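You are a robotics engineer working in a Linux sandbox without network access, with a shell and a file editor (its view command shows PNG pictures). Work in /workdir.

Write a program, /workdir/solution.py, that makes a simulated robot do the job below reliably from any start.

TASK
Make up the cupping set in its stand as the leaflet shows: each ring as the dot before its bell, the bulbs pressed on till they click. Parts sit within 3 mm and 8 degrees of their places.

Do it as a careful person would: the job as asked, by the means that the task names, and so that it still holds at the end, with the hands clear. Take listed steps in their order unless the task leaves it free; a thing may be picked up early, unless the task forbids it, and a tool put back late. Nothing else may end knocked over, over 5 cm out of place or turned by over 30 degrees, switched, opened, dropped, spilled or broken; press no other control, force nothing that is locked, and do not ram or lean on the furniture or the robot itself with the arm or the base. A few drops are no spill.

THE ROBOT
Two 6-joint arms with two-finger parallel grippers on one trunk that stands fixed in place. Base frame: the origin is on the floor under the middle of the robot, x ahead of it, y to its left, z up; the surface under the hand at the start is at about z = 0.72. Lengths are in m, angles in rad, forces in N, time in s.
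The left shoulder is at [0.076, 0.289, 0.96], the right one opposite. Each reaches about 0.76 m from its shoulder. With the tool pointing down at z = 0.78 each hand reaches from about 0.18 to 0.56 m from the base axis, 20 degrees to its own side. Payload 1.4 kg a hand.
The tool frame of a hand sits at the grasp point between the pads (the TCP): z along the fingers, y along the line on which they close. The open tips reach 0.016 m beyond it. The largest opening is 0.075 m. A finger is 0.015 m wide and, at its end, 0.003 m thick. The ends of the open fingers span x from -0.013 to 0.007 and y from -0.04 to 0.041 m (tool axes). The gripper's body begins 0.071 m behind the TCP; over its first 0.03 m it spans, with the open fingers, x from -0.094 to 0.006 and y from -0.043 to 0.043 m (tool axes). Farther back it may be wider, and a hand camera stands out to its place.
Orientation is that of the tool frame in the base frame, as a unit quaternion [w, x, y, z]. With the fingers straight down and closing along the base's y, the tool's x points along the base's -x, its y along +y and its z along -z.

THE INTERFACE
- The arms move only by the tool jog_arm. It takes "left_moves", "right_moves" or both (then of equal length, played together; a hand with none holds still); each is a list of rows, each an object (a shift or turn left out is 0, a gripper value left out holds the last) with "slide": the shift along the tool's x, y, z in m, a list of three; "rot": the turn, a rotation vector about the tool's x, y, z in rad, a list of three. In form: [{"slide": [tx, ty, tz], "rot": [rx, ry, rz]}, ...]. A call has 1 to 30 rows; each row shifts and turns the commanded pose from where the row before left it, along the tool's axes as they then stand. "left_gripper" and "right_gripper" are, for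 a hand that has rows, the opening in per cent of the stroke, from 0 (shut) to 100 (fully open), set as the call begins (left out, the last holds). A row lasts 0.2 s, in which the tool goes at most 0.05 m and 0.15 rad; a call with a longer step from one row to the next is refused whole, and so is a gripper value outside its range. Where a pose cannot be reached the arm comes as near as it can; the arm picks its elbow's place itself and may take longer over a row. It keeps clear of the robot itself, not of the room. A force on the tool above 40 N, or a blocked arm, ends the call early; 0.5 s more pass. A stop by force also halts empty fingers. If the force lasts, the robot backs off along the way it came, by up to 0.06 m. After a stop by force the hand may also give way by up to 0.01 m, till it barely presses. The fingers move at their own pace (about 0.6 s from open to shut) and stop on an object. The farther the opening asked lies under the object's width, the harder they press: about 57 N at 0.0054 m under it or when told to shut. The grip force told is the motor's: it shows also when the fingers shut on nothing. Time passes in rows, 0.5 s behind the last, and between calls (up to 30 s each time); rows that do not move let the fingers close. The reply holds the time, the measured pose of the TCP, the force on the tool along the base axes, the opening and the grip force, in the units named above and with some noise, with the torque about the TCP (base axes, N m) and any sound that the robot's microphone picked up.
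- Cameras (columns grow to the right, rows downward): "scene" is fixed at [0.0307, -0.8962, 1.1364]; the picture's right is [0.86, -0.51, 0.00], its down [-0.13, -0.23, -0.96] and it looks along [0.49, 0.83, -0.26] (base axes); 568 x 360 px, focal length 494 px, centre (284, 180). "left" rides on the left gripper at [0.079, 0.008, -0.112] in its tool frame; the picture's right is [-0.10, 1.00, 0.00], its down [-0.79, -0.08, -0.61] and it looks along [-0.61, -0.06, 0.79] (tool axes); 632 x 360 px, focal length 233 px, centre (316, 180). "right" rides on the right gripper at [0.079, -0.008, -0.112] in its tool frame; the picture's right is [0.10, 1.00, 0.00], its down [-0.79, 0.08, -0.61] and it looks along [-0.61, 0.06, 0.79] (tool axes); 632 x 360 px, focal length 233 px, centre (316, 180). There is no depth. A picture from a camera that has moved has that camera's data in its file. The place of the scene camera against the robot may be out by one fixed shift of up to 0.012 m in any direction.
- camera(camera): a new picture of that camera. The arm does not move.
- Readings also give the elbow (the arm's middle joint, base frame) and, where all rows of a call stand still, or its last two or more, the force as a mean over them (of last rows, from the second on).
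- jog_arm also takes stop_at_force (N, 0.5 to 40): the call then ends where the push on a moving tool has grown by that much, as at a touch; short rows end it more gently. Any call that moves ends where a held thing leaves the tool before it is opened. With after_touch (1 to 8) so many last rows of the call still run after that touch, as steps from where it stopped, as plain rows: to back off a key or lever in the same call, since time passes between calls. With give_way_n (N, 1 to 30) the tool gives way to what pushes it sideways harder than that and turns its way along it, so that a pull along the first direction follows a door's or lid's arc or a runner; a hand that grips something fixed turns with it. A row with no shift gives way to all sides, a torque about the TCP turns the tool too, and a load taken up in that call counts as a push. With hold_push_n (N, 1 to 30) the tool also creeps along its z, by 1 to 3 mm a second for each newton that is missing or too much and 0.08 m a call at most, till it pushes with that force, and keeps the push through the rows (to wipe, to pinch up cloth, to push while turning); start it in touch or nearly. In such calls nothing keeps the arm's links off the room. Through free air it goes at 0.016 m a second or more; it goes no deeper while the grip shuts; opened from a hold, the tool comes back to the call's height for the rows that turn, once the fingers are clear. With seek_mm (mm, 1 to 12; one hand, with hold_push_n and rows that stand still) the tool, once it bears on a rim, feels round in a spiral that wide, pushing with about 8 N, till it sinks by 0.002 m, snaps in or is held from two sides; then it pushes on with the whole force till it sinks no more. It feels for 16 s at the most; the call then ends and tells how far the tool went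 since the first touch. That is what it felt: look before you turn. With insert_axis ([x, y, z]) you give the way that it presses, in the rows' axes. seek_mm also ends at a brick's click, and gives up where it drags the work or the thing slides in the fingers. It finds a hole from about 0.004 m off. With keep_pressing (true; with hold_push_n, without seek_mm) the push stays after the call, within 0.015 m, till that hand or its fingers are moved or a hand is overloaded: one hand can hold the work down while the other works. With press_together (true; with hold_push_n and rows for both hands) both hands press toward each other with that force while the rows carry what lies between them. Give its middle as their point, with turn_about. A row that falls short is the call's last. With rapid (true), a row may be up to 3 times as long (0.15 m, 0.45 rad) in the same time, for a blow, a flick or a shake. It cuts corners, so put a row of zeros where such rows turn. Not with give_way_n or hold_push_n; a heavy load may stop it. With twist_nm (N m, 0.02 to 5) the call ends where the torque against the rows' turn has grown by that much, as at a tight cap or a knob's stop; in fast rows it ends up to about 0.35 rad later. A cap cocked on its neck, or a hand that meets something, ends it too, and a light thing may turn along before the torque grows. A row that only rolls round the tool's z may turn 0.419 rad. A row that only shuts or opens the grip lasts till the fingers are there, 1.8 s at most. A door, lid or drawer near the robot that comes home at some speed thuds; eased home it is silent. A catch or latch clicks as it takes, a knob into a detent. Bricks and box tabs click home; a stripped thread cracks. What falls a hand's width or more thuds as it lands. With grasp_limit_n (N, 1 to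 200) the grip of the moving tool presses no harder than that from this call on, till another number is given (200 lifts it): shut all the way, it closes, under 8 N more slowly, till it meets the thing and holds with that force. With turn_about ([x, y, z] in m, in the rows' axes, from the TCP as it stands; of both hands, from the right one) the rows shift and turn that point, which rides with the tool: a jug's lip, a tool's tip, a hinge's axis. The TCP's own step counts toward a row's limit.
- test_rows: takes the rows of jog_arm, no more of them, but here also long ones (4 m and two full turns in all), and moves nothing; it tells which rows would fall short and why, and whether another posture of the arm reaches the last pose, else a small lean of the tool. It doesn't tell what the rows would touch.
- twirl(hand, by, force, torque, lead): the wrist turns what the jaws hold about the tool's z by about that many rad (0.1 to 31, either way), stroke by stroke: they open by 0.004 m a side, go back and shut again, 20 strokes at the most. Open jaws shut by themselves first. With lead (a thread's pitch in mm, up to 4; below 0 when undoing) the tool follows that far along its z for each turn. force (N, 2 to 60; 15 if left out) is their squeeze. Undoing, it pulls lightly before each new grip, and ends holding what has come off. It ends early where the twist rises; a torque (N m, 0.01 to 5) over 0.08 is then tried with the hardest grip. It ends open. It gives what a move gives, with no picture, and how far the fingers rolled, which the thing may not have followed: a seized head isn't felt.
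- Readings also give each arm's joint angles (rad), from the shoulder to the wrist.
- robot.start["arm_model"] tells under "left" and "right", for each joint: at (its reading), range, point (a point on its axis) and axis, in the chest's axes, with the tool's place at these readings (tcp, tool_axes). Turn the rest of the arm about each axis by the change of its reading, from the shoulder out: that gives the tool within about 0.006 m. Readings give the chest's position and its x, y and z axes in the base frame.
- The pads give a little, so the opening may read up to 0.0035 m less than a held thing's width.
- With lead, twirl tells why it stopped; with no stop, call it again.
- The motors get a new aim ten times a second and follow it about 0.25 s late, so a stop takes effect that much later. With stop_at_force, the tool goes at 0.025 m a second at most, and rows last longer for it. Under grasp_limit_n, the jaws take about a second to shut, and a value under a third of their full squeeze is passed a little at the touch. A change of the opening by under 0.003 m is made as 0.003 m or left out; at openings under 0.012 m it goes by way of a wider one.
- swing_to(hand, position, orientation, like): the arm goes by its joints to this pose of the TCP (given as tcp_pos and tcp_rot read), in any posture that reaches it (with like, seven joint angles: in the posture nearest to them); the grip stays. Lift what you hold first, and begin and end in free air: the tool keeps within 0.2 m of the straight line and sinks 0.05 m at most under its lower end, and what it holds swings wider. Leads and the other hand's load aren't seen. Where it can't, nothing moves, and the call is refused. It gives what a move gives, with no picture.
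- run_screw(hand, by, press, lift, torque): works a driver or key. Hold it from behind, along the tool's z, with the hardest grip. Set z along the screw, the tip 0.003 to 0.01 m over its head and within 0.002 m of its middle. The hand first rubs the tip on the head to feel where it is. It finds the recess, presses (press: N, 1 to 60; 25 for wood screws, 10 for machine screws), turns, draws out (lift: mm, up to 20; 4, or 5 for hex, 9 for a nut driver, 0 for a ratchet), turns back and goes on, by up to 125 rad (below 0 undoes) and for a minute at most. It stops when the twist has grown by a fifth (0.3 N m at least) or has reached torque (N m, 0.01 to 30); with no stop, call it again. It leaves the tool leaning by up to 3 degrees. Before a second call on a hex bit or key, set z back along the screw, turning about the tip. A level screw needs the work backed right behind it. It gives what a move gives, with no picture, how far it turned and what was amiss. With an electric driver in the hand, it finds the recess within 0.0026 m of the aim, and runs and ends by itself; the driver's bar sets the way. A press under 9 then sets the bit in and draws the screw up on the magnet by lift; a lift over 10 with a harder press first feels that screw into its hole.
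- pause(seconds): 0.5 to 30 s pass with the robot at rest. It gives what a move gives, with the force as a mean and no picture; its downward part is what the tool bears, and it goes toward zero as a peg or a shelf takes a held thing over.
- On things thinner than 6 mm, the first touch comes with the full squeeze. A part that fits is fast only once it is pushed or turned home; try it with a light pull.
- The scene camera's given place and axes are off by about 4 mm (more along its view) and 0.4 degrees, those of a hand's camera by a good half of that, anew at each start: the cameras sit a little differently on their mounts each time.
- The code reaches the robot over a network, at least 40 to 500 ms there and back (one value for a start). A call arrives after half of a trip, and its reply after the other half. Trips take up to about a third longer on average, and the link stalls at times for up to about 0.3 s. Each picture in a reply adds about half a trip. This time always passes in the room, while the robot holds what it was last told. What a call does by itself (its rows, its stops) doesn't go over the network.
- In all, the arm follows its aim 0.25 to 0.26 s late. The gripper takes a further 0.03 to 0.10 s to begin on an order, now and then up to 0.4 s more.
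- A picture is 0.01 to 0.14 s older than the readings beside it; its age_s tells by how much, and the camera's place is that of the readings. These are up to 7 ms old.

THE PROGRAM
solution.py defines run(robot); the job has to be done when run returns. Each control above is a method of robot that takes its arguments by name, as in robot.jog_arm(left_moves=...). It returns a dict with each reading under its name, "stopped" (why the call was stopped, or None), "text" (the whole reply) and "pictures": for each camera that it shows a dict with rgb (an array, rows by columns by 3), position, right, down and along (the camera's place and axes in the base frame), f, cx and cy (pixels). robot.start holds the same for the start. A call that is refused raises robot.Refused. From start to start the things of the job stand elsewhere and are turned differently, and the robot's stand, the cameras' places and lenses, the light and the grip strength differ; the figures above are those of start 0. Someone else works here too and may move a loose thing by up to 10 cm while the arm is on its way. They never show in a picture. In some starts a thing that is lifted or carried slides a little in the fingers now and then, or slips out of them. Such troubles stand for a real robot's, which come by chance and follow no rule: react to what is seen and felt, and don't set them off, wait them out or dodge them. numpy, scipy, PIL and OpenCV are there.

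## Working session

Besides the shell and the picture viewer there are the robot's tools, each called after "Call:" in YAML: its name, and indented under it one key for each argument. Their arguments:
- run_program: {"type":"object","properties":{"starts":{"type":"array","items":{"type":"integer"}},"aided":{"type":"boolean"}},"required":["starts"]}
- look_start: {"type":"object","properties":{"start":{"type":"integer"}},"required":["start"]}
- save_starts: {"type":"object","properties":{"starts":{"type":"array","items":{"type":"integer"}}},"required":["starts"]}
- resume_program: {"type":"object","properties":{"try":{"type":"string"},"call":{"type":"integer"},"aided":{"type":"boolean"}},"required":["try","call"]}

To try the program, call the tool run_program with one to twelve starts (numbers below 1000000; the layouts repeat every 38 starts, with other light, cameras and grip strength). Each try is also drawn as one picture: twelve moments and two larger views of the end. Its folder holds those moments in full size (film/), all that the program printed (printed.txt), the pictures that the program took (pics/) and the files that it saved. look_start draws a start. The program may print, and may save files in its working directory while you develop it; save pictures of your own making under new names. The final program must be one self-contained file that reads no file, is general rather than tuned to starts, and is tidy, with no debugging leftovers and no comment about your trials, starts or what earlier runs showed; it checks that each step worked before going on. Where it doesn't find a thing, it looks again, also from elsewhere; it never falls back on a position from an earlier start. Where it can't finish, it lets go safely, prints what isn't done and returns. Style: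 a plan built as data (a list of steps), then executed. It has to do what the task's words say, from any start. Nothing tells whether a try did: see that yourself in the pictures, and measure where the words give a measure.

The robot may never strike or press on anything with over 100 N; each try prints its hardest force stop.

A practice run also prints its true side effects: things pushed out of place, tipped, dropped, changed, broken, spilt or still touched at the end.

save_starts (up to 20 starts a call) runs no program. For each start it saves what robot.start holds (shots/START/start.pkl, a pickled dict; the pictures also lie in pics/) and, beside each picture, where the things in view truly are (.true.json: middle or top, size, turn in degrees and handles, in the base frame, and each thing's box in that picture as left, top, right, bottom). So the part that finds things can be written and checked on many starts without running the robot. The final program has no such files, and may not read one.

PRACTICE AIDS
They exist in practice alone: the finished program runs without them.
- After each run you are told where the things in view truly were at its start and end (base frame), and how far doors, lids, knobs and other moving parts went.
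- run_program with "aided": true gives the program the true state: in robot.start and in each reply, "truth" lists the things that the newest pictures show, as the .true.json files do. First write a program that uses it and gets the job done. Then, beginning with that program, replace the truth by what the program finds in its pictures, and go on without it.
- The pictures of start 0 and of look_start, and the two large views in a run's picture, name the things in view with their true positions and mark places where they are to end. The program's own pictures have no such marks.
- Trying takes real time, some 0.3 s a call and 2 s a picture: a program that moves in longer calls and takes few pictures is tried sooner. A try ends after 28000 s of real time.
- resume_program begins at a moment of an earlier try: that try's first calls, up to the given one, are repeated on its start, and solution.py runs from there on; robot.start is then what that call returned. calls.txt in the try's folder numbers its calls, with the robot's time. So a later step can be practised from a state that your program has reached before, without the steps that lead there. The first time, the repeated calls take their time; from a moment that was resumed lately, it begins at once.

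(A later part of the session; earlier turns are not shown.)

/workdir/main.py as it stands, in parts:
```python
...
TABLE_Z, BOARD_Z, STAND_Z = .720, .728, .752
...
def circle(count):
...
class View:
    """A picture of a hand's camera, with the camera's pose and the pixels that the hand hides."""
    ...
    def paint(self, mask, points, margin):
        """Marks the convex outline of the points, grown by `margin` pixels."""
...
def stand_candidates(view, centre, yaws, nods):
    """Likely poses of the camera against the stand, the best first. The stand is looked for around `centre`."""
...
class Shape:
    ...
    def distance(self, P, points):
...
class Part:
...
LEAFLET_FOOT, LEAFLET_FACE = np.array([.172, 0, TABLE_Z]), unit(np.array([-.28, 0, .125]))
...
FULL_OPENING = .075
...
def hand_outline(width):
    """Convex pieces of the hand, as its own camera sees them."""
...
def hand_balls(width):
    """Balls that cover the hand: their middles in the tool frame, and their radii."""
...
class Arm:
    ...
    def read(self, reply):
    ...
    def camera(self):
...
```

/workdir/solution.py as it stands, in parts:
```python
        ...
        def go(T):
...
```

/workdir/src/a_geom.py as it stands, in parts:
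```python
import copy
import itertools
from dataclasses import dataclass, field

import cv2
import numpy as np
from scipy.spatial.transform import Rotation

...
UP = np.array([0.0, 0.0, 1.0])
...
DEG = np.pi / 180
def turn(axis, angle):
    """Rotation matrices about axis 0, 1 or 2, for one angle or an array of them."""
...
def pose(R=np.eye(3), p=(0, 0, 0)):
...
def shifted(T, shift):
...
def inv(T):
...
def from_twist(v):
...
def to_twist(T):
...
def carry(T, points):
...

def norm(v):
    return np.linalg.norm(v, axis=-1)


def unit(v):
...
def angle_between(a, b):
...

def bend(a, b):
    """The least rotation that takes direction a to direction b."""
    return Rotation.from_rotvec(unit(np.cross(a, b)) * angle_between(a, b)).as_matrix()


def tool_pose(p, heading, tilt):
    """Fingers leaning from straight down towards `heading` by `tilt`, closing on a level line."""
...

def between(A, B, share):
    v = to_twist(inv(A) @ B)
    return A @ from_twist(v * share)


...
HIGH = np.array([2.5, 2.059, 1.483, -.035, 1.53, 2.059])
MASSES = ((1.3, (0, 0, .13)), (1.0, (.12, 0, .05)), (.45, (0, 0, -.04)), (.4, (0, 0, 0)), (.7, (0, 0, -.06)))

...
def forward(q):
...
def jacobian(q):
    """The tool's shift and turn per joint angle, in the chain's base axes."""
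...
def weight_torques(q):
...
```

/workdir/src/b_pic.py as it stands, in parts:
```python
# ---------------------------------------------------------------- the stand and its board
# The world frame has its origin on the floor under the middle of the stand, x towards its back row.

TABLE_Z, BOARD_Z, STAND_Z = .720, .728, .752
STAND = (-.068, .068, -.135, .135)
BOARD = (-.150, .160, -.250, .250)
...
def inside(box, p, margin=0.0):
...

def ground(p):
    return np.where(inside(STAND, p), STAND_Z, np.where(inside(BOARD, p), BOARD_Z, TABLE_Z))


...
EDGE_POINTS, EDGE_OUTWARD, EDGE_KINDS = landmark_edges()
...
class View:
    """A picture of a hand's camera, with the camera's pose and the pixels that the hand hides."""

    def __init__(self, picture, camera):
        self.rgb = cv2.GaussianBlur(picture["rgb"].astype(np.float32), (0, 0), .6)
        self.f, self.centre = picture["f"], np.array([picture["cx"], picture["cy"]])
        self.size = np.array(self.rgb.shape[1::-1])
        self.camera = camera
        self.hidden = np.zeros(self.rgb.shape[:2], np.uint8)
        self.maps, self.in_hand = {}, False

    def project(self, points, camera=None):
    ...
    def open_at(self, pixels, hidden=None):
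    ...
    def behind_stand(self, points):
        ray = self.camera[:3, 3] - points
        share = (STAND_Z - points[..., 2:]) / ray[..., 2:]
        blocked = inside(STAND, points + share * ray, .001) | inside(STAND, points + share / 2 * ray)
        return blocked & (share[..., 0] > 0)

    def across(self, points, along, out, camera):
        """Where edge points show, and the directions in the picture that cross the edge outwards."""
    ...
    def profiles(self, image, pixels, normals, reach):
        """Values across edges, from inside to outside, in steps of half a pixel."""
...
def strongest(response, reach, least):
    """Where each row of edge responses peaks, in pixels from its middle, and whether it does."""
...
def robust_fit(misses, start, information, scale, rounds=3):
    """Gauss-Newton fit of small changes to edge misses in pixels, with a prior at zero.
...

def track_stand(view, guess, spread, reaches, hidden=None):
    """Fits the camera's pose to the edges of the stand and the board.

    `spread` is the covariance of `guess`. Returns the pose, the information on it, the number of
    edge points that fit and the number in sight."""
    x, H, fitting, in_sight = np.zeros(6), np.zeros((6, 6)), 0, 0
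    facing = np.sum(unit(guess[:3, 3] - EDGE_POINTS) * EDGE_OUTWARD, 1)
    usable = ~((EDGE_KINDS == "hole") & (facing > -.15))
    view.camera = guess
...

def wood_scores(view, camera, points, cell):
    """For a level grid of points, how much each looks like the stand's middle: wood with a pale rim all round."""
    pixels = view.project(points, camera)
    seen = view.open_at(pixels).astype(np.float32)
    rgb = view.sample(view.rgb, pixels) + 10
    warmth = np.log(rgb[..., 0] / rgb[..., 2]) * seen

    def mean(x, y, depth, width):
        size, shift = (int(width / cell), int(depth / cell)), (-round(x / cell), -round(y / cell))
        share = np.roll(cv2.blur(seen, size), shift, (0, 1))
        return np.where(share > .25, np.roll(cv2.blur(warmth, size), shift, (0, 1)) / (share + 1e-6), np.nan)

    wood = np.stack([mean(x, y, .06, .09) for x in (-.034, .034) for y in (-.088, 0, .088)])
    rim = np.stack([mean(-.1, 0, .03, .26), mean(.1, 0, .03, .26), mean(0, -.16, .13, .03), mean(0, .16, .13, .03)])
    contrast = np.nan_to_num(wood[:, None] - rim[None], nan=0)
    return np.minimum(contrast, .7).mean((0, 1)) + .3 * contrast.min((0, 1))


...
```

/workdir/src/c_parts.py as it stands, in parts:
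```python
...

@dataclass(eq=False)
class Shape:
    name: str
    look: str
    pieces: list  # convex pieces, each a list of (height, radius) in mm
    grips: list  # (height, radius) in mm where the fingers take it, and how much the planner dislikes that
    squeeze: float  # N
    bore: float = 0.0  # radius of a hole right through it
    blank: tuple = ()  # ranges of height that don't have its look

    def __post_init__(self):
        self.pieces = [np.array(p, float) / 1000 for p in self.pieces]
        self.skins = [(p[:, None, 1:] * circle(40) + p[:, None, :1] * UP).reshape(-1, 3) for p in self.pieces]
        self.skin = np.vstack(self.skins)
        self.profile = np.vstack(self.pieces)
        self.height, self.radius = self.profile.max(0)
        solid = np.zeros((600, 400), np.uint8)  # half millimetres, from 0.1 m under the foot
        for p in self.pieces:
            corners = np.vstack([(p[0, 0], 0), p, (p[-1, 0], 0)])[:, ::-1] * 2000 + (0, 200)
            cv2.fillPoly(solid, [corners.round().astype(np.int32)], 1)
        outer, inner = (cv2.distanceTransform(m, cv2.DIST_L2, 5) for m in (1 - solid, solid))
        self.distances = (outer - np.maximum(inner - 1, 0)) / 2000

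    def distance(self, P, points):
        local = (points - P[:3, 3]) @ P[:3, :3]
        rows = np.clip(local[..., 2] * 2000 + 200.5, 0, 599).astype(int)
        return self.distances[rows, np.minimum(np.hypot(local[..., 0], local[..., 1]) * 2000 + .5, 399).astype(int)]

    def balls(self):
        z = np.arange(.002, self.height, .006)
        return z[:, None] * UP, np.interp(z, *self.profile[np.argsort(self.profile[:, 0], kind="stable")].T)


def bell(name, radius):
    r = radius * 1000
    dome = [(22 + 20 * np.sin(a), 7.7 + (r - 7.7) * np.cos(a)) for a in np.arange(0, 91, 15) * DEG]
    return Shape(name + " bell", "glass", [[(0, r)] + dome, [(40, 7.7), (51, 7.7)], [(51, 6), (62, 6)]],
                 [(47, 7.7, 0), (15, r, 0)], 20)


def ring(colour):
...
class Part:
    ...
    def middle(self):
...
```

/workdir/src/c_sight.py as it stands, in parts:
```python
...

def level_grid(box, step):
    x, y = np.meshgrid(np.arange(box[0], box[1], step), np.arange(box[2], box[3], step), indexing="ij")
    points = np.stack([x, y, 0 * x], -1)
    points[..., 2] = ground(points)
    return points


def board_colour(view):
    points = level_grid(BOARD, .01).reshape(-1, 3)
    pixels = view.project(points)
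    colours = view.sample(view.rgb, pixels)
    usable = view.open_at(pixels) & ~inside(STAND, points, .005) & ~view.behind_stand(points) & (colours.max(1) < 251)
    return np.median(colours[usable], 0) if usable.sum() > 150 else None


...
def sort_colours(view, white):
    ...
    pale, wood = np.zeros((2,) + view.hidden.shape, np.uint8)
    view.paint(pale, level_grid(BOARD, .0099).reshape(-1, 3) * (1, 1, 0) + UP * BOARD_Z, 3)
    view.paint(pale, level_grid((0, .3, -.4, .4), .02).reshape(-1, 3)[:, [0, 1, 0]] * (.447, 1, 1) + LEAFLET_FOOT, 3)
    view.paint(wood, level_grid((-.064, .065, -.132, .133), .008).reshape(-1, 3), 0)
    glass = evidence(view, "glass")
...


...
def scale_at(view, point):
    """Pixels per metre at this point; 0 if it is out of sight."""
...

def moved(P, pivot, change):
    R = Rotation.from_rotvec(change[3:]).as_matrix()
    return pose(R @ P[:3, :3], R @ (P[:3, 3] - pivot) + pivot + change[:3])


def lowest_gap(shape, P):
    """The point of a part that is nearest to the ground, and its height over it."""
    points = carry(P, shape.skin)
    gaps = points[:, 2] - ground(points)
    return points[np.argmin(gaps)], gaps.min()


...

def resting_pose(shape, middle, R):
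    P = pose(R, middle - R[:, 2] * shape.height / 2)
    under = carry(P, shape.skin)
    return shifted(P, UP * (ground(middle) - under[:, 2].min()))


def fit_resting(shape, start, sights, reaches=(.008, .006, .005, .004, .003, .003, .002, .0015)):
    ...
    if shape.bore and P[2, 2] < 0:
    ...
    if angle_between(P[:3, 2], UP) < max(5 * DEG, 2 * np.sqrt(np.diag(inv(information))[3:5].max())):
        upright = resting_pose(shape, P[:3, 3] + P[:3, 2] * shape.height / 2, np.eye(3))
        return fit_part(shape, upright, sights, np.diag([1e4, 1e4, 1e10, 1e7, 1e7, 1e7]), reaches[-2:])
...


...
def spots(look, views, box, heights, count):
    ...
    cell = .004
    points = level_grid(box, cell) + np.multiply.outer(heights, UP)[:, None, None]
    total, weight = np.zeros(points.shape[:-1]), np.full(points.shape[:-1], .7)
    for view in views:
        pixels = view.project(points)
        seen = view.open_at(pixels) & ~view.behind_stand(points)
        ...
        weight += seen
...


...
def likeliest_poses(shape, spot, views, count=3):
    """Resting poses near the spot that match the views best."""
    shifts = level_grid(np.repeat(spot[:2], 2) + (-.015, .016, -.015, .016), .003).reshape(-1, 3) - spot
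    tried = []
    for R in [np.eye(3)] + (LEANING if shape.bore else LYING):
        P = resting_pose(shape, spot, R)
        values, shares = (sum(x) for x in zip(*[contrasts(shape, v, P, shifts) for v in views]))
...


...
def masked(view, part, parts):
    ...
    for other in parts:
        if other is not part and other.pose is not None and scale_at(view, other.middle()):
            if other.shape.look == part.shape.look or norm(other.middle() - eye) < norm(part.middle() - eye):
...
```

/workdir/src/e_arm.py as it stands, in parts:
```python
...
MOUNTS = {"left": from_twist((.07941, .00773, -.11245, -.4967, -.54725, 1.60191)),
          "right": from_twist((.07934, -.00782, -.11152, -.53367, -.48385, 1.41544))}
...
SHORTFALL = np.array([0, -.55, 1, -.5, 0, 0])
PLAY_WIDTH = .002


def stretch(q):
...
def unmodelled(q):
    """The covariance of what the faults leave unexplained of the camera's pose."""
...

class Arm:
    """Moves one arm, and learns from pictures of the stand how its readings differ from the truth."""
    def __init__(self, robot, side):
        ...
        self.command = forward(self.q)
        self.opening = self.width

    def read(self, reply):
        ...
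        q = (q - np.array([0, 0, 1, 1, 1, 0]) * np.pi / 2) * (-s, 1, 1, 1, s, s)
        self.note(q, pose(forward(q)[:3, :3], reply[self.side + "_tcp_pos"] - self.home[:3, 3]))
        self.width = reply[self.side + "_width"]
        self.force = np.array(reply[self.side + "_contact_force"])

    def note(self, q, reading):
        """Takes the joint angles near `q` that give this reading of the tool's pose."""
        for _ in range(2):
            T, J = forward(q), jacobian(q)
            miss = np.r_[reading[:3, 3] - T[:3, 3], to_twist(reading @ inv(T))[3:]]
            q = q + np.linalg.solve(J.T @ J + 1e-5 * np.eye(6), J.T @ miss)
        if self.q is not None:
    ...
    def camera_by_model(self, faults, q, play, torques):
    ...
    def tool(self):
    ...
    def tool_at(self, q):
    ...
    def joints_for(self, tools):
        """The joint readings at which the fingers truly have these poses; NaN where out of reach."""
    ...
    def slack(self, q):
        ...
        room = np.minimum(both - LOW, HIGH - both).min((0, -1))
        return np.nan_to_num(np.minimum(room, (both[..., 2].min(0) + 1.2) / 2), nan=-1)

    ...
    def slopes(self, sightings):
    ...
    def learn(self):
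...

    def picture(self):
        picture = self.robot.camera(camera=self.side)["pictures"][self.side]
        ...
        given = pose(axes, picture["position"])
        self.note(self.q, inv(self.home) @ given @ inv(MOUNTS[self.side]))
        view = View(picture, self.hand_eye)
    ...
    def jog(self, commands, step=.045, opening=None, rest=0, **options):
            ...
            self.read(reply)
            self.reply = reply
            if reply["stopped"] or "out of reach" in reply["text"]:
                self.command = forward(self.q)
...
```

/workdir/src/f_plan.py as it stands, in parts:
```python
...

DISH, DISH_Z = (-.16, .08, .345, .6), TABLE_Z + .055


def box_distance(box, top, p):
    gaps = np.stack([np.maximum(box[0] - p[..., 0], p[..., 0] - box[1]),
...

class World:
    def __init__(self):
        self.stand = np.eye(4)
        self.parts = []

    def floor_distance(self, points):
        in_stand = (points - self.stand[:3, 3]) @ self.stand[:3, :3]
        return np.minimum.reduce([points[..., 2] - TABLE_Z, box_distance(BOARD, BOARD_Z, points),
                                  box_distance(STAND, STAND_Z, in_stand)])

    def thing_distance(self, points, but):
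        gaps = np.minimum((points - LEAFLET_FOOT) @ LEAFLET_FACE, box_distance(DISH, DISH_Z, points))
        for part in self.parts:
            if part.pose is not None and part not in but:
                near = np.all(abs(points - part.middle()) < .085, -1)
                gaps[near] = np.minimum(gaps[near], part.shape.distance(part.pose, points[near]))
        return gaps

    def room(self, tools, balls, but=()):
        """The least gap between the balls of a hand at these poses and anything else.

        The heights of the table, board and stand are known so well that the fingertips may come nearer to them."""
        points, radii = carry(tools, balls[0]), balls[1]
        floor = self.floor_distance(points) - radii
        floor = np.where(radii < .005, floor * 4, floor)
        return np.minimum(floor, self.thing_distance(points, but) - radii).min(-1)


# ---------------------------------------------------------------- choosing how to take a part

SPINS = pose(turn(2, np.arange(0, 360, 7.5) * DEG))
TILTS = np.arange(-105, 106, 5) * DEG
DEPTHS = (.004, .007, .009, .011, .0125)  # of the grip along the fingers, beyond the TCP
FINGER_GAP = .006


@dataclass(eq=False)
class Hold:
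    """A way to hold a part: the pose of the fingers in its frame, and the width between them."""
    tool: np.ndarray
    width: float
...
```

View /workdir/tmp/a.png

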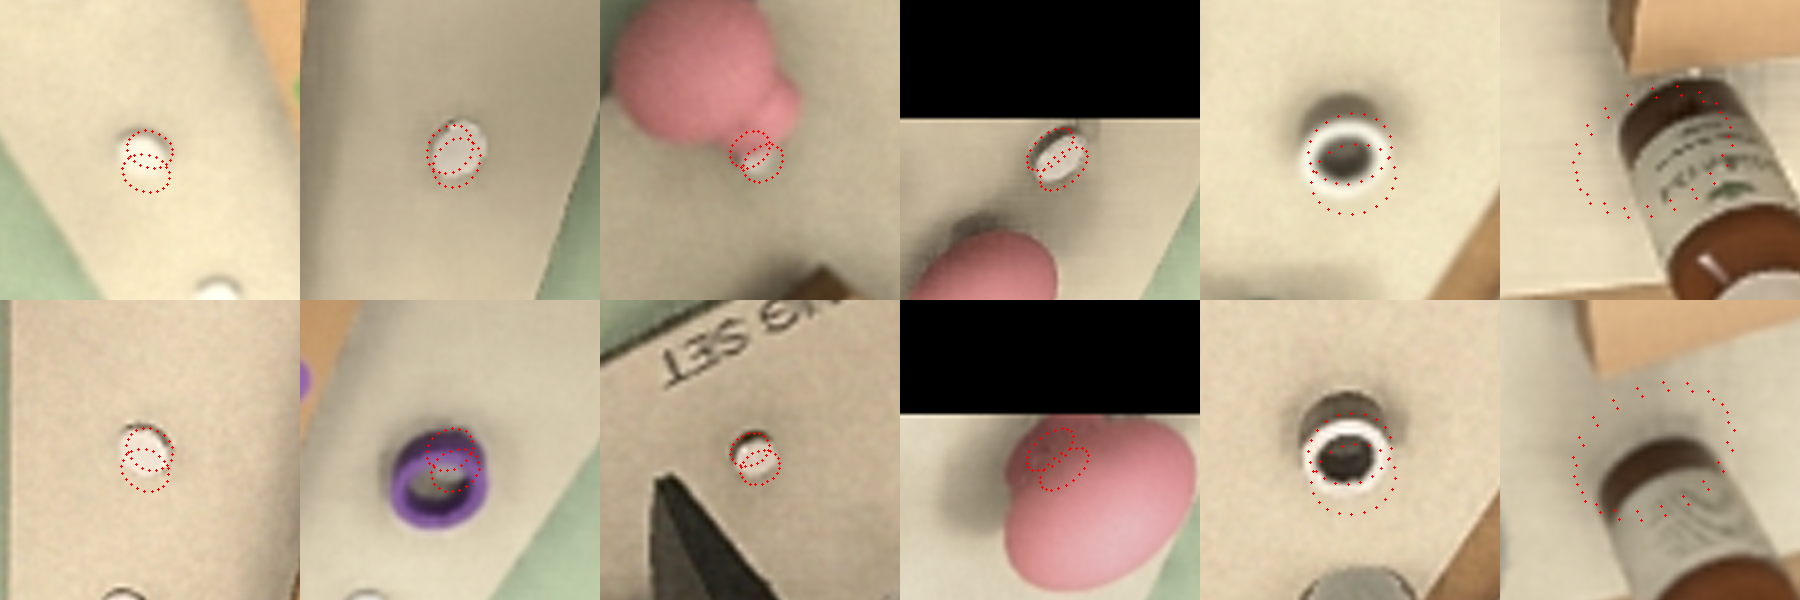

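```bash
cd /workdir && cp -r src src_013 && python - <<'E'
import re
def sub(f,a,b,n=1):
    s=open('src/'+f).read();assert a in s,(f,a);open('src/'+f,'w').write(s.replace(a,b) if n==0 else s.replace(a,b,n))
sub('a_geom.py','import copy\nimport itertools\nfrom dataclasses import dataclass, field','import copy\nimport functools\nimport itertools\nfrom dataclasses import dataclass')
sub('a_geom.py','def norm(v):','''def in_frame(T, points):
    return (points - T[:3, 3]) @ T[:3, :3]


def norm(v):''')
sub('a_geom.py','''def between(A, B, share):
    v = to_twist(inv(A) @ B)
    return A @ from_twist(v * share)
''','''def moved(P, pivot, change):
    """The pose shifted, and turned about the pivot, along the axes that it is given in."""
    R = Rotation.from_rotvec(change[3:]).as_matrix()
    return pose(R @ P[:3, :3], R @ (P[:3, 3] - pivot) + pivot + change[:3])


def difference(goal, T):
    return np.r_[goal[:3, 3] - T[:3, 3], to_twist(goal @ inv(T))[3:]]
''')
sub('a_geom.py','''def bend(a, b):
    """The least rotation that takes direction a to direction b."""
    return Rotation.from_rotvec(unit(np.cross(a, b)) * angle_between(a, b)).as_matrix()


''','')
sub('a_geom.py','MASSES =','STIFFNESS = np.array([80, 75, 80, 12, 12, 12])  # N m per rad\nMASSES =')
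sub('b_pic.py','# The world frame has its origin on the floor under the middle of the stand, x towards its back row.',
 '# The world frame has its origin on the floor under the stand\'s place on the board, x towards its back row.\n# The board is fixed. The stand may slide, so it has a pose of its own.')
sub('b_pic.py','''def ground(p):
    return np.where(inside(STAND, p), STAND_Z,''','''def ground(p, stand):
    return np.where(inside(STAND, in_frame(stand, p)), STAND_Z,''')
sub('b_pic.py','''    """A picture of a hand's camera, with the camera's pose and the pixels that the hand hides."""

    def __init__(self, picture, camera):''','''    """A picture of a hand's camera, with the poses of the camera and the stand and the pixels that the hand hides."""

    def __init__(self, picture, camera, stand):''')
sub('b_pic.py','        self.camera = camera\n','        self.camera, self.stand = camera, stand\n')
sub('b_pic.py','''        ray = self.camera[:3, 3] - points
        share''','''        points = in_frame(self.stand, points)
        ray = in_frame(self.stand, self.camera[:3, 3]) - points
        share''')
s=open('src/b_pic.py').read()
a=s.index('def track_stand');b=s.index('def wood_scores')
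s=s[:a]+'''@dataclass
class Sighting:
    camera: np.ndarray
    stand: np.ndarray
    information: np.ndarray  # on the camera's pose, from the edges alone
    fitting: int  # edge points
    in_sight: int

    def good(self):
        return self.fitting > max(25, .5 * self.in_sight)


def track_stand(view, camera, spread, reaches, hidden=None, stand=None, slide=1e-6):
    """Fits the poses of the camera and the stand to the edges of the stand and the board.

    `spread` is the covariance of `camera`, and the stand may be some `slide` metres off its pose."""
    view = copy.copy(view)
    view.camera, view.stand = camera, view.stand if stand is None else stand
    prior = np.diag(np.r_[np.zeros(6), np.array([slide, slide, 8 * slide]) ** -2])
    prior[:6, :6] = inv(spread)
    on_board = EDGE_KINDS[:, None] == "board"

    def stand_for(x):
        return view.stand @ pose(turn(2, x[8]), (x[6], x[7], 0))

    def points_for(x):
        return np.where(on_board, EDGE_POINTS, carry(stand_for(x), EDGE_POINTS))

    x, H, fitting, chosen = np.zeros(9), np.zeros((9, 9)), 0, []
    outward = np.where(on_board, EDGE_OUTWARD, EDGE_OUTWARD @ view.stand[:3, :3].T)
    facing = np.sum(unit(camera[:3, 3] - points_for(x)) * outward, 1)
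    usable = ~((EDGE_KINDS == "hole") & (facing > -.15)) & ~(view.behind_stand(EDGE_POINTS) & on_board[:, 0])
    for reach in reaches:
        now = camera @ from_twist(x[:6])
        chosen = np.flatnonzero(usable & view.open_at(view.project(points_for(x), now), hidden))
        if len(chosen) < 12:
            return Sighting(camera, view.stand, np.zeros((6, 6)), 0, len(chosen))
        pixels, normals = view.across(points_for(x)[chosen], np.cross(UP, outward[chosen]), outward[chosen], now)
        values = view.profiles(view.rgb, pixels, normals, reach)
        step = (values[:, 4:] - values[:, :-4]) / (values.mean(1, keepdims=True) + 15)
        light, kind = step.mean(2), EDGE_KINDS[chosen, None]
        response = np.select([kind == "dot", kind == "hole", (kind == "board") | (facing[chosen, None] > .1)],
                             [1.5 * norm(step - light[..., None]), light, -light], step[..., 2])
        offsets, found = strongest(response, reach, .06)
        which, normals, seen = chosen[found], normals[found], (pixels + offsets[:, None] * normals)[found]
        x, left, H = robust_fit(
            lambda v: np.sum((view.project(points_for(v)[which], camera @ from_twist(v[:6])) - seen) * normals, 1),
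            x, prior, reach / 3)
        fitting = int(np.sum(abs(left) < .8))
    return Sighting(camera @ from_twist(x[:6]), stand_for(x), H[:6, :6], fitting, len(chosen))


'''+s[b:]
open('src/b_pic.py','w').write(s)
# c_sight
sub('c_sight.py','''def level_grid(box, step):
    x, y = np.meshgrid(np.arange(box[0], box[1], step), np.arange(box[2], box[3], step), indexing="ij")
    points = np.stack([x, y, 0 * x], -1)
    points[..., 2] = ground(points)
    return points
''','''def level_grid(box, step, z=0.0):
    x, y = np.meshgrid(np.arange(box[0], box[1], step), np.arange(box[2], box[3], step), indexing="ij")
    return np.stack([x, y, 0 * x + z], -1)
''')
sub('c_sight.py','points = level_grid(BOARD, .01).reshape(-1, 3)','points = level_grid(BOARD, .01, BOARD_Z).reshape(-1, 3)')
sub('c_sight.py','''    usable = view.open_at(pixels) & ~inside(STAND, points, .005) & ~view.behind_stand(points) & (colours.max(1) < 251)
''','''    usable = view.open_at(pixels) & ~inside(STAND, in_frame(view.stand, points), .005) & ~view.behind_stand(points)
    usable &= colours.max(1) < 251
''')
sub('c_sight.py','level_grid(BOARD, .0099).reshape(-1, 3) * (1, 1, 0) + UP * BOARD_Z','level_grid(BOARD, .0099, BOARD_Z).reshape(-1, 3)')
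sub('c_sight.py','level_grid((-.064, .065, -.132, .133), .008).reshape(-1, 3), 0)','carry(view.stand, level_grid((-.064, .065, -.132, .133), .008, STAND_Z).reshape(-1, 3)), 0)')
sub('c_sight.py','''def moved(P, pivot, change):
    R = Rotation.from_rotvec(change[3:]).as_matrix()
    return pose(R @ P[:3, :3], R @ (P[:3, 3] - pivot) + pivot + change[:3])


''','')
sub('c_sight.py','def lowest_gap(shape, P):','def lowest_gap(shape, P, stand):')
sub('c_sight.py','gaps = points[:, 2] - ground(points)','gaps = points[:, 2] - ground(points, stand)')
sub('c_sight.py','lowest_gap(shape, P)\n','lowest_gap(shape, P, sights[-1][0].stand)\n')
sub('c_sight.py','def resting_pose(shape, middle, R):','def resting_pose(shape, middle, R, stand):')
sub('c_sight.py','(ground(middle) -','(ground(middle, stand) -')
sub('c_sight.py','shape.height / 2, np.eye(3))','shape.height / 2, np.eye(3), sights[-1][0].stand)')
sub('c_sight.py','''    points = level_grid(box, cell) + np.multiply.outer(heights, UP)[:, None, None]
''','''    points = level_grid(box, cell)
    points[..., 2] = ground(points, views[-1].stand)
    points = points + np.multiply.outer(heights, UP)[:, None, None]
''')
sub('c_sight.py','''    shifts = level_grid(np.repeat(spot[:2], 2) + (-.015, .016, -.015, .016), .003).reshape(-1, 3) - spot
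''','''    stand = views[-1].stand
    shifts = level_grid((-.015, .016, -.015, .016), .003).reshape(-1, 3)
    shifts[:, 2] = ground(spot + shifts, stand) - spot[2]
''')
sub('c_sight.py','resting_pose(shape, spot, R)','resting_pose(shape, spot, R, stand)')
sub('c_sight.py','other.pose is not None and scale_at(view, other.middle()):','other.pose is not None:')
sub('c_parts.py','local = (points - P[:3, 3]) @ P[:3, :3]','local = in_frame(P, points)')
E
grep -n "ground(\|STAND\b" src/*.py | grep -v "^src/b_pic"
```

```text
src/c_sight.py:32:    usable = view.open_at(pixels) & ~inside(STAND, in_frame(view.stand, points), .005) & ~view.behind_stand(points)
src/c_sight.py:184:    gaps = points[:, 2] - ground(points, stand)
src/c_sight.py:213:    return shifted(P, UP * (ground(middle, stand) - under[:, 2].min()))
src/c_sight.py:236:    points[..., 2] = ground(points, views[-1].stand)
src/c_sight.py:264:    shifts[:, 2] = ground(spot + shifts, stand) - spot[2]
src/f_plan.py:20:                                  box_distance(STAND, STAND_Z, in_stand)])
```

```bash
cd /workdir && python - <<'E'
def sub(f,a,b):
    s=open('src/'+f).read();assert a in s,(f,a);open('src/'+f,'w').write(s.replace(a,b,1))
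def cut(f,a,b,new):
    s=open('src/'+f).read();i=s.index(a);j=s.index(b,i) if b else len(s);open('src/'+f,'w').write(s[:i]+new+s[j:])
sub('a_geom.py','from scipy.spatial','from scipy.optimize import linear_sum_assignment\nfrom scipy.spatial')
sub('e_arm.py','class Arm:','''class Setback(Exception):
    """Something went otherwise than planned, so the robot has to look again."""


class Arm:''')
sub('e_arm.py','self.note(q, pose(','self.refine(q, pose(')
sub('e_arm.py','def note(self','def refine(self')
sub('e_arm.py','self.note(self.q','self.refine(self.q')
sub('e_arm.py','''            T, J = forward(q), jacobian(q)
            miss = np.r_[reading[:3, 3] - T[:3, 3], to_twist(reading @ inv(T))[3:]]
            q = q + np.linalg.solve(J.T @ J + 1e-5 * np.eye(6), J.T @ miss)''','''            J = jacobian(q)
            q = q + np.linalg.solve(J.T @ J + 1e-5 * np.eye(6), J.T @ difference(reading, forward(q)))''')
sub('e_arm.py','''        self.force = np.array(reply[self.side + "_contact_force"])
''','''        self.reply = reply
''')
sub('e_arm.py','(both[..., 2].min(0) + 1.2) / 2','(both[..., 2].min(0) + 1.1) / 2')
sub('e_arm.py','PLAY_WIDTH = .002\n','PLAY_WIDTH = .002\nFLEX = np.diag(np.repeat([.003, .015], 3) ** 2)  # what a push on the hand adds to the covariance of its pose\n')
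cut('e_arm.py','    def picture(self):',None,'''    def picture(self, stand):
        picture = self.robot.camera(camera=self.side)["pictures"][self.side]
        axes = Rotation.from_matrix(np.array([picture[k] for k in ("right", "down", "along")]).T).as_matrix()
        given = pose(axes, picture["position"])
        self.refine(self.q, inv(self.home) @ given @ inv(MOUNTS[self.side]))
        view = View(picture, self.hand_eye, stand)
        for piece in hand_outline(self.width):
            view.paint(view.hidden, piece, 4)
        view.camera = given if self.base is None else self.camera()
        return view

    def find_stand(self, view):
        """Looks for the stand all over the first picture, and so places the arm in the world."""
        given, spread = view.camera, np.diag(np.repeat([.03, .06], 3) ** 2)
        guesses = stand_candidates(view, (.53, 0), np.arange(-20, 21, 5) * DEG, np.arange(-.1, .11, .05))
        seen = max((track_stand(view, guess, spread, (14, 10, 7, 4, 2, 2)) for guess in guesses), key=lambda s: s.fitting)
        if not seen.good() or seen.fitting < 150:
            return False
        offset = seen.camera @ inv(given)
        level = turn(2, np.arctan2(offset[1, 0], offset[0, 0]))
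        self.base = pose(level, (seen.camera[:3, 3] - level @ given[:3, 3]) * (1, 1, 0)) @ self.home
        self.take_sighting(view, seen, spread, None)
        return True

    def locate(self, view, hidden, touching):
        """Corrects the view's poses, and the arm's model, by the edges of the stand and the board in it.

        Where they aren't as expected, either the stand has slid or the model is worse than thought."""
        state = (self.q, self.play, weight_torques(self.q))
        guess = self.camera_by_model(self.faults, *state)
        J = self.slopes([state + (guess,)])[1][0]
        usual = J @ self.doubt @ J.T + unmodelled(self.q) + FLEX * touching
        explanations = []
        for penalty, spread, slide in ((0, usual, 1e-6), (10, usual, .008), (15, 25 * usual, 1e-6)):
            blur = 1.5 * view.f * ((np.sqrt(np.trace(spread[:3, :3])) + slide) / .25 + np.sqrt(np.trace(spread[3:, 3:])))
            seen = track_stand(view, guess, spread, [r for r in (14, 10, 7, 5) if r < blur] + [3, 2], hidden, slide=slide)
            change = to_twist(inv(guess) @ seen.camera)
            score = seen.fitting - change @ np.linalg.solve(spread, change) / 2 - penalty
            explanations.append((score * seen.good(), seen))
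            if touching or score > seen.in_sight * .9 - 10:
                break
        seen = max(explanations, key=lambda e: e[0])[1]
        self.last_fix = None
        if seen.good() and touching:
            self.last_fix = self.q, to_twist(inv(guess) @ seen.camera)
        elif seen.good():
            self.take_sighting(view, seen, usual, hidden)
        view.camera = self.camera()
        return seen

    def take_sighting(self, view, seen, spread, hidden):
        seen = track_stand(view, seen.camera, 400 * spread, (2,), hidden, seen.stand)
        weight = inv(inv(seen.information + 1e-6 * inv(spread)) + unmodelled(self.q))
        self.sightings = self.sightings[:10] + self.sightings[10:][-50:]
        self.sightings.append((self.q, self.play, weight_torques(self.q), seen.camera, weight))
        self.learn()
        self.last_fix = self.q, unmodelled(self.q) @ weight @ to_twist(inv(self.camera()) @ seen.camera)
        view.camera, view.stand = self.camera(), seen.stand

    # -- moves

    def jog(self, commands, step=.045, opening=None, rest=0, **options):
        """Leads the commanded pose through these poses. Returns whether it got there."""
        rows = []
        for goal in commands:
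            v = to_twist(inv(self.command) @ goal)
            count = int(max(norm(v[:3]) / step, norm(v[3:]) / min(.14, 4 * step))) + 1
            path = [self.command @ from_twist(v * k / count) for k in range(count + 1)]
            moves = [to_twist(inv(a) @ b) for a, b in zip(path, path[1:])]
            rows += [{"slide": m[:3].tolist(), "rot": m[3:].tolist()} for m in moves]
            self.command = goal
        rows += [{"slide": [0, 0, 0]}] * rest
        if opening is not None:
            options[self.side + "_gripper"] = float(np.clip(opening / FULL_OPENING, 0, 1) * 100)
        for first in range(0, len(rows), 30):
            self.read(self.robot.jog_arm(**{self.side + "_moves": rows[first:first + 30]}, **options))
            self.clicked |= "click" in self.reply["text"]
            if self.reply["stopped"] or "out of reach" in self.reply["text"]:
                self.command, self.lead = forward(self.q), np.zeros(6)
                if self.reply["stopped"]:
                    raise Setback(self.reply["stopped"])
                return False
        return True

    def travel(self, path, **options):
        """Moves through these joint angles."""
        self.lead = np.zeros(6)
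        return self.jog(forward(path[1:]), **options)

    def aim_for(self, goal):
        q = self.q + self.joints_for(goal) - self.joints_for(self.tool())
        if np.isnan(q).any():
            raise Setback("a pose is out of reach")
        return q

    def led(self, q):
        T = forward(q)
        return moved(T, T[:3, 3], self.lead)

    def edge_to(self, goal, gain=.6, **options):
        """A short straight move of the fingers to a true pose. It learns by how much the arm trails."""
        q = self.aim_for(goal)
        self.jog([self.led(q)], **options)
        limit = np.repeat([.012, .04], 3)
        self.lead = np.clip(self.lead + gain * difference(forward(q), forward(self.q)), -limit, limit)

    def miss(self, goal, point=np.zeros(3)):
        """How far a point that rides with the fingers is from where this pose has it."""
        return carry(goal, point[None])[0] - carry(self.tool(), point[None])[0]

    def settle(self, goal, sideways, upright, point=np.zeros(3), tries=5):
        for _ in range(tries):
            miss = self.miss(goal, point)
            if norm(miss[:2]) < sideways and abs(miss[2]) < upright:
                break
            self.edge_to(goal)

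    def leaning(self, q, force, point=np.zeros(3)):
        """The joint command under which the soft arm stays at q and presses straight down at a point of the hand."""
        push = -force * UP
        torques = np.r_[push, np.cross(forward(q)[:3, :3] @ point, push)] @ jacobian(q)
        return q + torques * (1 / STIFFNESS + self.faults[18:24])
''')
sub('e_arm.py','''        self.opening = self.width
''','''        self.clicked = False
''')
cut('f_plan.py','class World:',None,'''class World:
    def __init__(self):
        self.stand = np.eye(4)
        self.parts = []

    def but(self, *parts):
        """A copy without these parts."""
        world = copy.copy(self)
        world.parts = [p for p in self.parts if p.pose is not None and p not in parts]
        return world

    def where(self, place):
        return self.stand @ place.pose if place.depth else place.pose

    def floor_distance(self, points):
        return np.minimum.reduce([points[..., 2] - TABLE_Z, box_distance(BOARD, BOARD_Z, points),
                                  box_distance(SOCKET, SOCKET_Z, points),
                                  box_distance(STAND, STAND_Z, in_frame(self.stand, points))])

    def thing_distance(self, points):
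        gaps = np.minimum((points - LEAFLET_FOOT) @ LEAFLET_FACE, box_distance(DISH, DISH_Z, points))
        for part in self.but().parts:
            near = np.all(abs(points - part.middle()) < .085, -1)
            gaps[near] = np.minimum(gaps[near], part.shape.distance(part.pose, points[near]))
        return gaps

    def room(self, tools, balls):
        """The least gap between the balls of a hand at these poses and anything else.

        The heights of the table, board and stand are known so well that the fingertips may come nearer to them."""
        points, radii = carry(tools, balls[0]), balls[1]
        floor = self.floor_distance(points) - radii
        floor = np.where(radii < .005, floor * 4, floor)
        return np.minimum(floor, self.thing_distance(points) - radii).min(-1)


# ---------------------------------------------------------------- choosing how to take a part

SPINS = pose(turn(2, np.arange(0, 360, 7.5) * DEG))
TILTS = np.arange(-105, 106, 5) * DEG
DEPTHS = (.004, .007, .009, .011, .0125)  # of the grip along the fingers, beyond the TCP
FINGER_GAP = .006
LIFT = .035
HARDEST_PUSH = 32
AWKWARD = 3.5  # from this cost on, a detour is looked for


@dataclass(eq=False)
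class Hold:
    """A way to hold a part: the pose of the fingers and the point between them in its frame, and their opening."""
    tool: np.ndarray
    grip: np.ndarray
    width: float
    cost: float


@dataclass(eq=False)
class Place:
    """Where a part's foot is to go: on the ground, or `depth` into or onto something on the stand, in its frame."""
    pose: np.ndarray
    depth: float = 0.0
    clicks: bool = False


@dataclass(eq=False)
class Transfer:
    part: Part
    place: Place
    arm: Arm
    hold: Hold
    take: np.ndarray  # poses of the fingers
    leave: np.ndarray
    cost: float


@functools.cache
def holds_of(shape):
    holds = []
    for height, radius, dislike in shape.grips:
        grip, width = UP * height / 1000, 2 * radius / 1000
        points, radii = hand_balls(width + .003)
        for tilt in TILTS:
            tools = tool_pose(grip, 0, tilt) @ pose(p=-np.outer(DEPTHS, UP))
            free = (shape.distance(np.eye(4), carry(tools, points)) - radii).min(1) > .0007
            holds += [Hold(tools[k], grip, width, dislike + 60 * DEPTHS[k]) for k in np.flatnonzero(free)[:2]]
    return holds


def reach(world, arm, shape, P, wanted=None, pressing=False):
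    """For each hold of a part at P, the best pose of the fingers and what it costs (inf: none)."""
    holds = holds_of(shape)
    tools = P @ SPINS @ np.array([h.tool for h in holds])[:, None]
    costs = np.full(tools.shape[:2], np.inf)
    which = np.nonzero((tools[..., 2, 2] < -.1) & (True if wanted is None else wanted[:, None]))
    q = arm.joints_for(tools[which])
    slack = arm.slack(q)
    which, q, slack = tuple(w[slack > .02] for w in which), q[slack > .02], slack[slack > .02]
    slack = np.minimum(slack, arm.slack(arm.joints_for(shifted(tools[which], UP * LIFT))) + .01)
    if pressing:
        slack = np.minimum(slack, [arm.slack(arm.leaning(x, HARDEST_PUSH)) + .01 for x in q])
    widths, room = np.array([h.width for h in holds])[which[0]], np.ones(len(q))
    for width, rise in itertools.product(set(widths), (0, .015, LIFT)):
        chosen = (widths == width) & (slack > .02) & (room > .002)
        balls = hand_balls(min(width + 2 * FINGER_GAP, FULL_OPENING))
        room[chosen] = np.minimum(room[chosen], world.room(shifted(tools[which][chosen], UP * rise), balls))
    lean = np.arccos(-tools[which][:, 2, 2])
    cost = (np.maximum(0, 1 - room / .012) ** 2 * 3 + np.maximum(0, 1 - slack / .15) ** 2 * 2
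            + lean ** 2 + .3 * q[:, 4] ** 2 + .1 * q[:, 5] ** 2 + 4 * np.maximum(0, -.6 - q[:, 2]))
    costs[which] = np.where((slack > .02) & (room > .002), cost, np.inf)
    best = np.arange(len(holds)), np.argmin(costs, 1)
    return tools[best], costs[best]


def transfers(world, arms, part, places):
    """The best way to bring the part to each of the places in one go."""
    holds, world = holds_of(part.shape), world.but(part)
    options = [[] for _ in places]
    for arm in arms:
        takes, take_costs = reach(world, arm, part.shape, part.pose)
        for place, found in zip(places, options):
            leaves, costs = reach(world, arm, part.shape, world.where(place), np.isfinite(take_costs), place.clicks)
            costs = costs + take_costs + [h.cost for h in holds]
            k = np.argmin(costs)
            found.append(Transfer(part, place, arm, holds[k], takes[k], leaves[k], costs[k]))
    return [min(found, key=lambda t: t.cost) for found in options]


def free_places(world, shape, R, near, count):
    """Some flat and roomy places on the ground for a part turned by R."""
    spots = level_grid((-.24, .07, -.22, .221), .02).reshape(-1, 3)
    spots[:, 2] = ground(spots, world.stand)
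    around = spots[:, None] + (.035 if R[2, 2] < .9 else shape.radius + .008) * circle(12)
    flat = np.all(ground(around, world.stand) == spots[:, 2:], 1) & (spots[:, 2] < STAND_Z)
    flat &= ~inside(PEGS, around).any(1)
    lifted = spots + .02 * UP
    room = np.minimum(world.thing_distance(lifted), box_distance(STAND, 1, in_frame(world.stand, lifted)))
    costs = np.where(flat & (room > shape.radius + .02), norm(spots - near) - 4 * np.minimum(room, .07), np.inf)
    places = []
    while len(places) < count and np.isfinite(costs.min()):
        spot = spots[np.argmin(costs)]
        places.append(Place(resting_pose(shape, spot, R, world.stand)))
        costs[norm(spots - spot) < .08] = np.inf
    return places


def detour(world, later, arms, part, place):
    """The best way to a place by way of the ground: its first leg, and the cost of both.

    The second leg is made in the world as it is `later`."""
    stops = free_places(world.but(part), part.shape, np.eye(3), part.middle(), 7)
    if part.pose[2, 2] < .5 and not part.shape.bore:
        for yaw in np.arange(0, 360, 60) * DEG:
            stops += free_places(world.but(part), part.shape, turn(2, yaw) @ part.pose[:3, :3], part.middle(), 3)
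    best = None, np.inf
    for first in sorted(transfers(world, arms, part, stops), key=lambda t: t.cost):
        if first.cost + .5 < best[1]:
            cost = first.cost + transfers(later.but(part), arms, Part(part.shape, first.place.pose), [place])[0].cost
            best = min(best, (first, cost), key=lambda b: b[1])
    return best


def easier_move(world, arms, direct):
    """A move to make instead of an awkward one: the part by way of the ground, or a neighbour out of the way."""
    part, options = direct.part, [(direct, direct.cost - 1)]
    options.append(detour(world, world, arms, part, direct.place))
    for other in world.but(part).parts:
        if not other.placed and norm(other.middle() - part.middle()) < .13:
            then = transfers(world.but(other), arms, part, [direct.place])[0].cost
            if then < direct.cost - 2:
                stops = free_places(world.but(other), other.shape, np.eye(3), other.middle(), 7)
                options += [(t, t.cost + then) for t in transfers(world, arms, other, stops)
                            if norm(t.place.pose[:3, 3] - part.middle()) > .1]
    return min(options, key=lambda o: o[1])[0]


def raised(arm, q, height):
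    """Joint angles with the fingers near where q has them, but at least at this height."""
    T = arm.tool_at(q)
    outward = unit((T[:3, 3] - arm.base[:3, 3]) * (1, 1, 0))
    leans, pulls = (a.ravel() for a in np.meshgrid(np.arange(0, 50, 5) * DEG, np.arange(0, .08, .01)))
    turns = Rotation.from_rotvec(np.outer(leans, np.cross(outward, UP))).as_matrix()
    options = arm.joints_for(pose(turns @ T[:3, :3], T[:3, 3] + UP * max(0, height - T[2, 3]) - np.outer(pulls, outward)))
    costs = np.where(arm.slack(options) > .03, leans + 10 * pulls, np.inf)
    return options[np.argmin(costs)] if np.isfinite(costs.min()) else q


def joint_path(waypoints):
    path = [waypoints[0]]
    for a, b in zip(waypoints, waypoints[1:]):
        path.extend(np.linspace(a, b, int(abs(b - a).max() / .06) + 2)[1:])
    return np.array(path)


def route(world, arm, goal, balls):
    """Joint angles that lead from where the arm is to `goal`, no higher than the things between need."""
    best = None
    for height in (0, .80, .84, .87, .90, .93, .97):
        path = joint_path([arm.q, raised(arm, arm.q, height), raised(arm, goal, height), goal])
        tools = arm.tool_at(path)
        from_ends = np.minimum(norm(tools[:, :3, 3] - tools[0, :3, 3]), norm(tools[:, :3, 3] - tools[-1, :3, 3]))
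        room = world.room(tools, balls)
        spare = (room - np.minimum(.02, min(room[0], room[-1]) - .002 + .25 * from_ends)).min()
        if best is None or spare > best[0]:
            best = spare, path
        if spare >= 0:
            break
    return best[1]


def viewpoint(world, arm, point, seen_from=(), lowest=0.0):
    """Joint angles from which the hand's camera sees the point well, and not as it did from `seen_from`."""
    outward = point - arm.base[:3, 3]
    grid = np.meshgrid(np.arange(-75, 76, 15) * DEG, np.arange(-25, 56, 8) * DEG, (.17, .2, .23, .26, .3, .34))
    sideways, tilts, distances = (a.ravel() for a in grid)
    tools = tool_pose((0, 0, 0), np.arctan2(outward[1], outward[0]) + sideways, tilts)
    sight = tools[:, :3, :3] @ unit(np.array([-.33, 0, 1]))
    tools = shifted(tools, point - distances[:, None] * sight - tools[:, :3, :3] @ arm.hand_eye[:3, 3])
    q, balls = arm.joints_for(tools), hand_balls(FULL_OPENING)
    costs = 6 * distances + (np.arccos(-sight[:, 2]) - .35) ** 2 + .15 * sideways ** 2
    for place in seen_from:
        costs += 2 * np.maximum(0, 1 - angle_between(sight, point - place) / .6)
    usable = (arm.slack(q) > .05) & (carry(tools, balls[0])[..., 2].min(1) > lowest)
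    usable[usable] = world.room(tools[usable], balls) > .02
    return q[usable][np.argmin(costs[usable])] if usable.any() else None


''')
sub('f_plan.py','DISH, DISH_Z = (-.16, .08, .345, .6), TABLE_Z + .055\n','DISH, DISH_Z = (-.16, .08, .345, .6), TABLE_Z + .055\nSOCKET, SOCKET_Z = (.101, .123, .179, .201), BOARD_Z + .012\nPEGS = (-.123, -.101, -.225, .225)  # a row of low pegs on the board\n')
E
cat p1.py sim.py
```

```text
from sim import *
import sys
def targets(w):
    by=lambda sh:[p for p in w.parts if p.shape is sh]
    st=[(by(BOTTLE)[0],pose(p=(*BOTTLE_HOLE[:2],STAND_Z-.012)),.02),(by(MUSHROOM)[0],pose(p=(*MUSHROOM_HOLE[:2],STAND_Z-.015)),.022)]
    st+=[(by(b)[0],pose(p=(SEAT_X,y,STAND_Z-SEAT_DEPTH)),.015) for b,y in zip(BELLS,SEAT_Y)]
    st+=[(r,pose(p=(SEAT_X,y,STAND_Z-SEAT_DEPTH+.041)),.028) for r,y in zip(by(RINGS[0]),SEAT_Y)]
    st+=[(r,pose(p=(SEAT_X,y,STAND_Z-SEAT_DEPTH+.051)),.018) for r,y in zip(sorted(by(BULB),key=lambda p:-p.pose[1,3]),SEAT_Y)]
    return st
if __name__=='__main__':
  for s in map(int,sys.argv[1:]):
    w,arms,S=setup(s);out=[];t0=time.time()
    for part,T,rise in targets(w):
        t=best_transfer(w,arms,part,T,rise)
        if t is None: out.append(part.shape.name[:4]+':--')
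        else:
            l=lambda X:np.arccos(-X[2,2])/DEG
            out.append('%s:%s%d/%d,%d,%d(%.1f)'%(part.shape.name[:2],t.arm.side[0],t.hold.tilt/DEG,l(t.pick),t.arm.joints_for(t.pick)[2]/DEG,t.arm.joints_for(t.place)[2]/DEG,t.cost))
        part.pose=T
    print(s,'%.0fs'%(time.time()-t0),' '.join(out),flush=True)
# offline stand-ins for planning tests
from main import *
import json,pickle,time
np.set_printoptions(precision=3,suppress=True,linewidth=170)
def part_pose(t,shape,S):
    yaw,tilt=t['yaw']*DEG,t['tilt']*DEG
    a=np.array([np.sin(tilt)*np.cos(yaw+YAWOFF),np.sin(tilt)*np.sin(yaw+YAWOFF),np.cos(tilt)])
    return pose(bend(UP,a) if tilt else np.eye(3),np.array(t['centre'])-S-a*shape.height/2)
YAWOFF=np.pi
def layout(s):
    T={}
    for c in ['scene','left','right']:
        for t in json.load(open(f'shots/{s}/pics/000_{c}.true.json'))['things']:
            if 'centre' in t and 'yaw' in t: T[(t['name'],tuple(t['centre']))]=t
    return list(T.values())
def shape_of(n):
    if 'bell' in n: return [b for b in BELLS if b.name.split()[0]==n.split()[0]][0]
    return {'size ring':RINGS[0],'suction bulb':BULB,'glide oil bottle':BOTTLE,'jade mushroom':MUSHROOM}.get(n)
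def stand_of(T):
    for t in T:
        if t['name']=='cupping stand': return np.array(t['centre'])*[1,1,0]
        if t['name']=='parts board': return np.array(t['centre'])*[1,1,0]-[.005,0,0]
STANDS={2:(56,4),3:(56,4),4:(56,-11),5:(56,9),9:(51,-11),10:(51,-1),13:(56,-6),14:(56,-1),16:(56,-11),17:(51,-1),20:(56,4),21:(51,-6),24:(56,9),26:(56,-11),28:(51,-1),29:(51,-1),31:(56,4),32:(56,-1),33:(56,-6),34:(56,-6),37:(56,4)}
def stand_at(s): return np.r_[STANDS[s%38],0]/100 if s%38 in STANDS else stand_of(layout(s%38))
def setup(s):
    T=layout(s);S=stand_at(s);w=World()
    w.parts=[Part(shape_of(t['name']),part_pose(t,shape_of(t['name']),S)) for t in T if shape_of(t['name'])]
    class R: start=pickle.load(open(f'shots/{s}/start.pkl','rb'))
    arms=[Arm(R,h) for h in SIDES]
    for a in arms: a.base=shifted(a.home,-S)
    return w,arms,S
```

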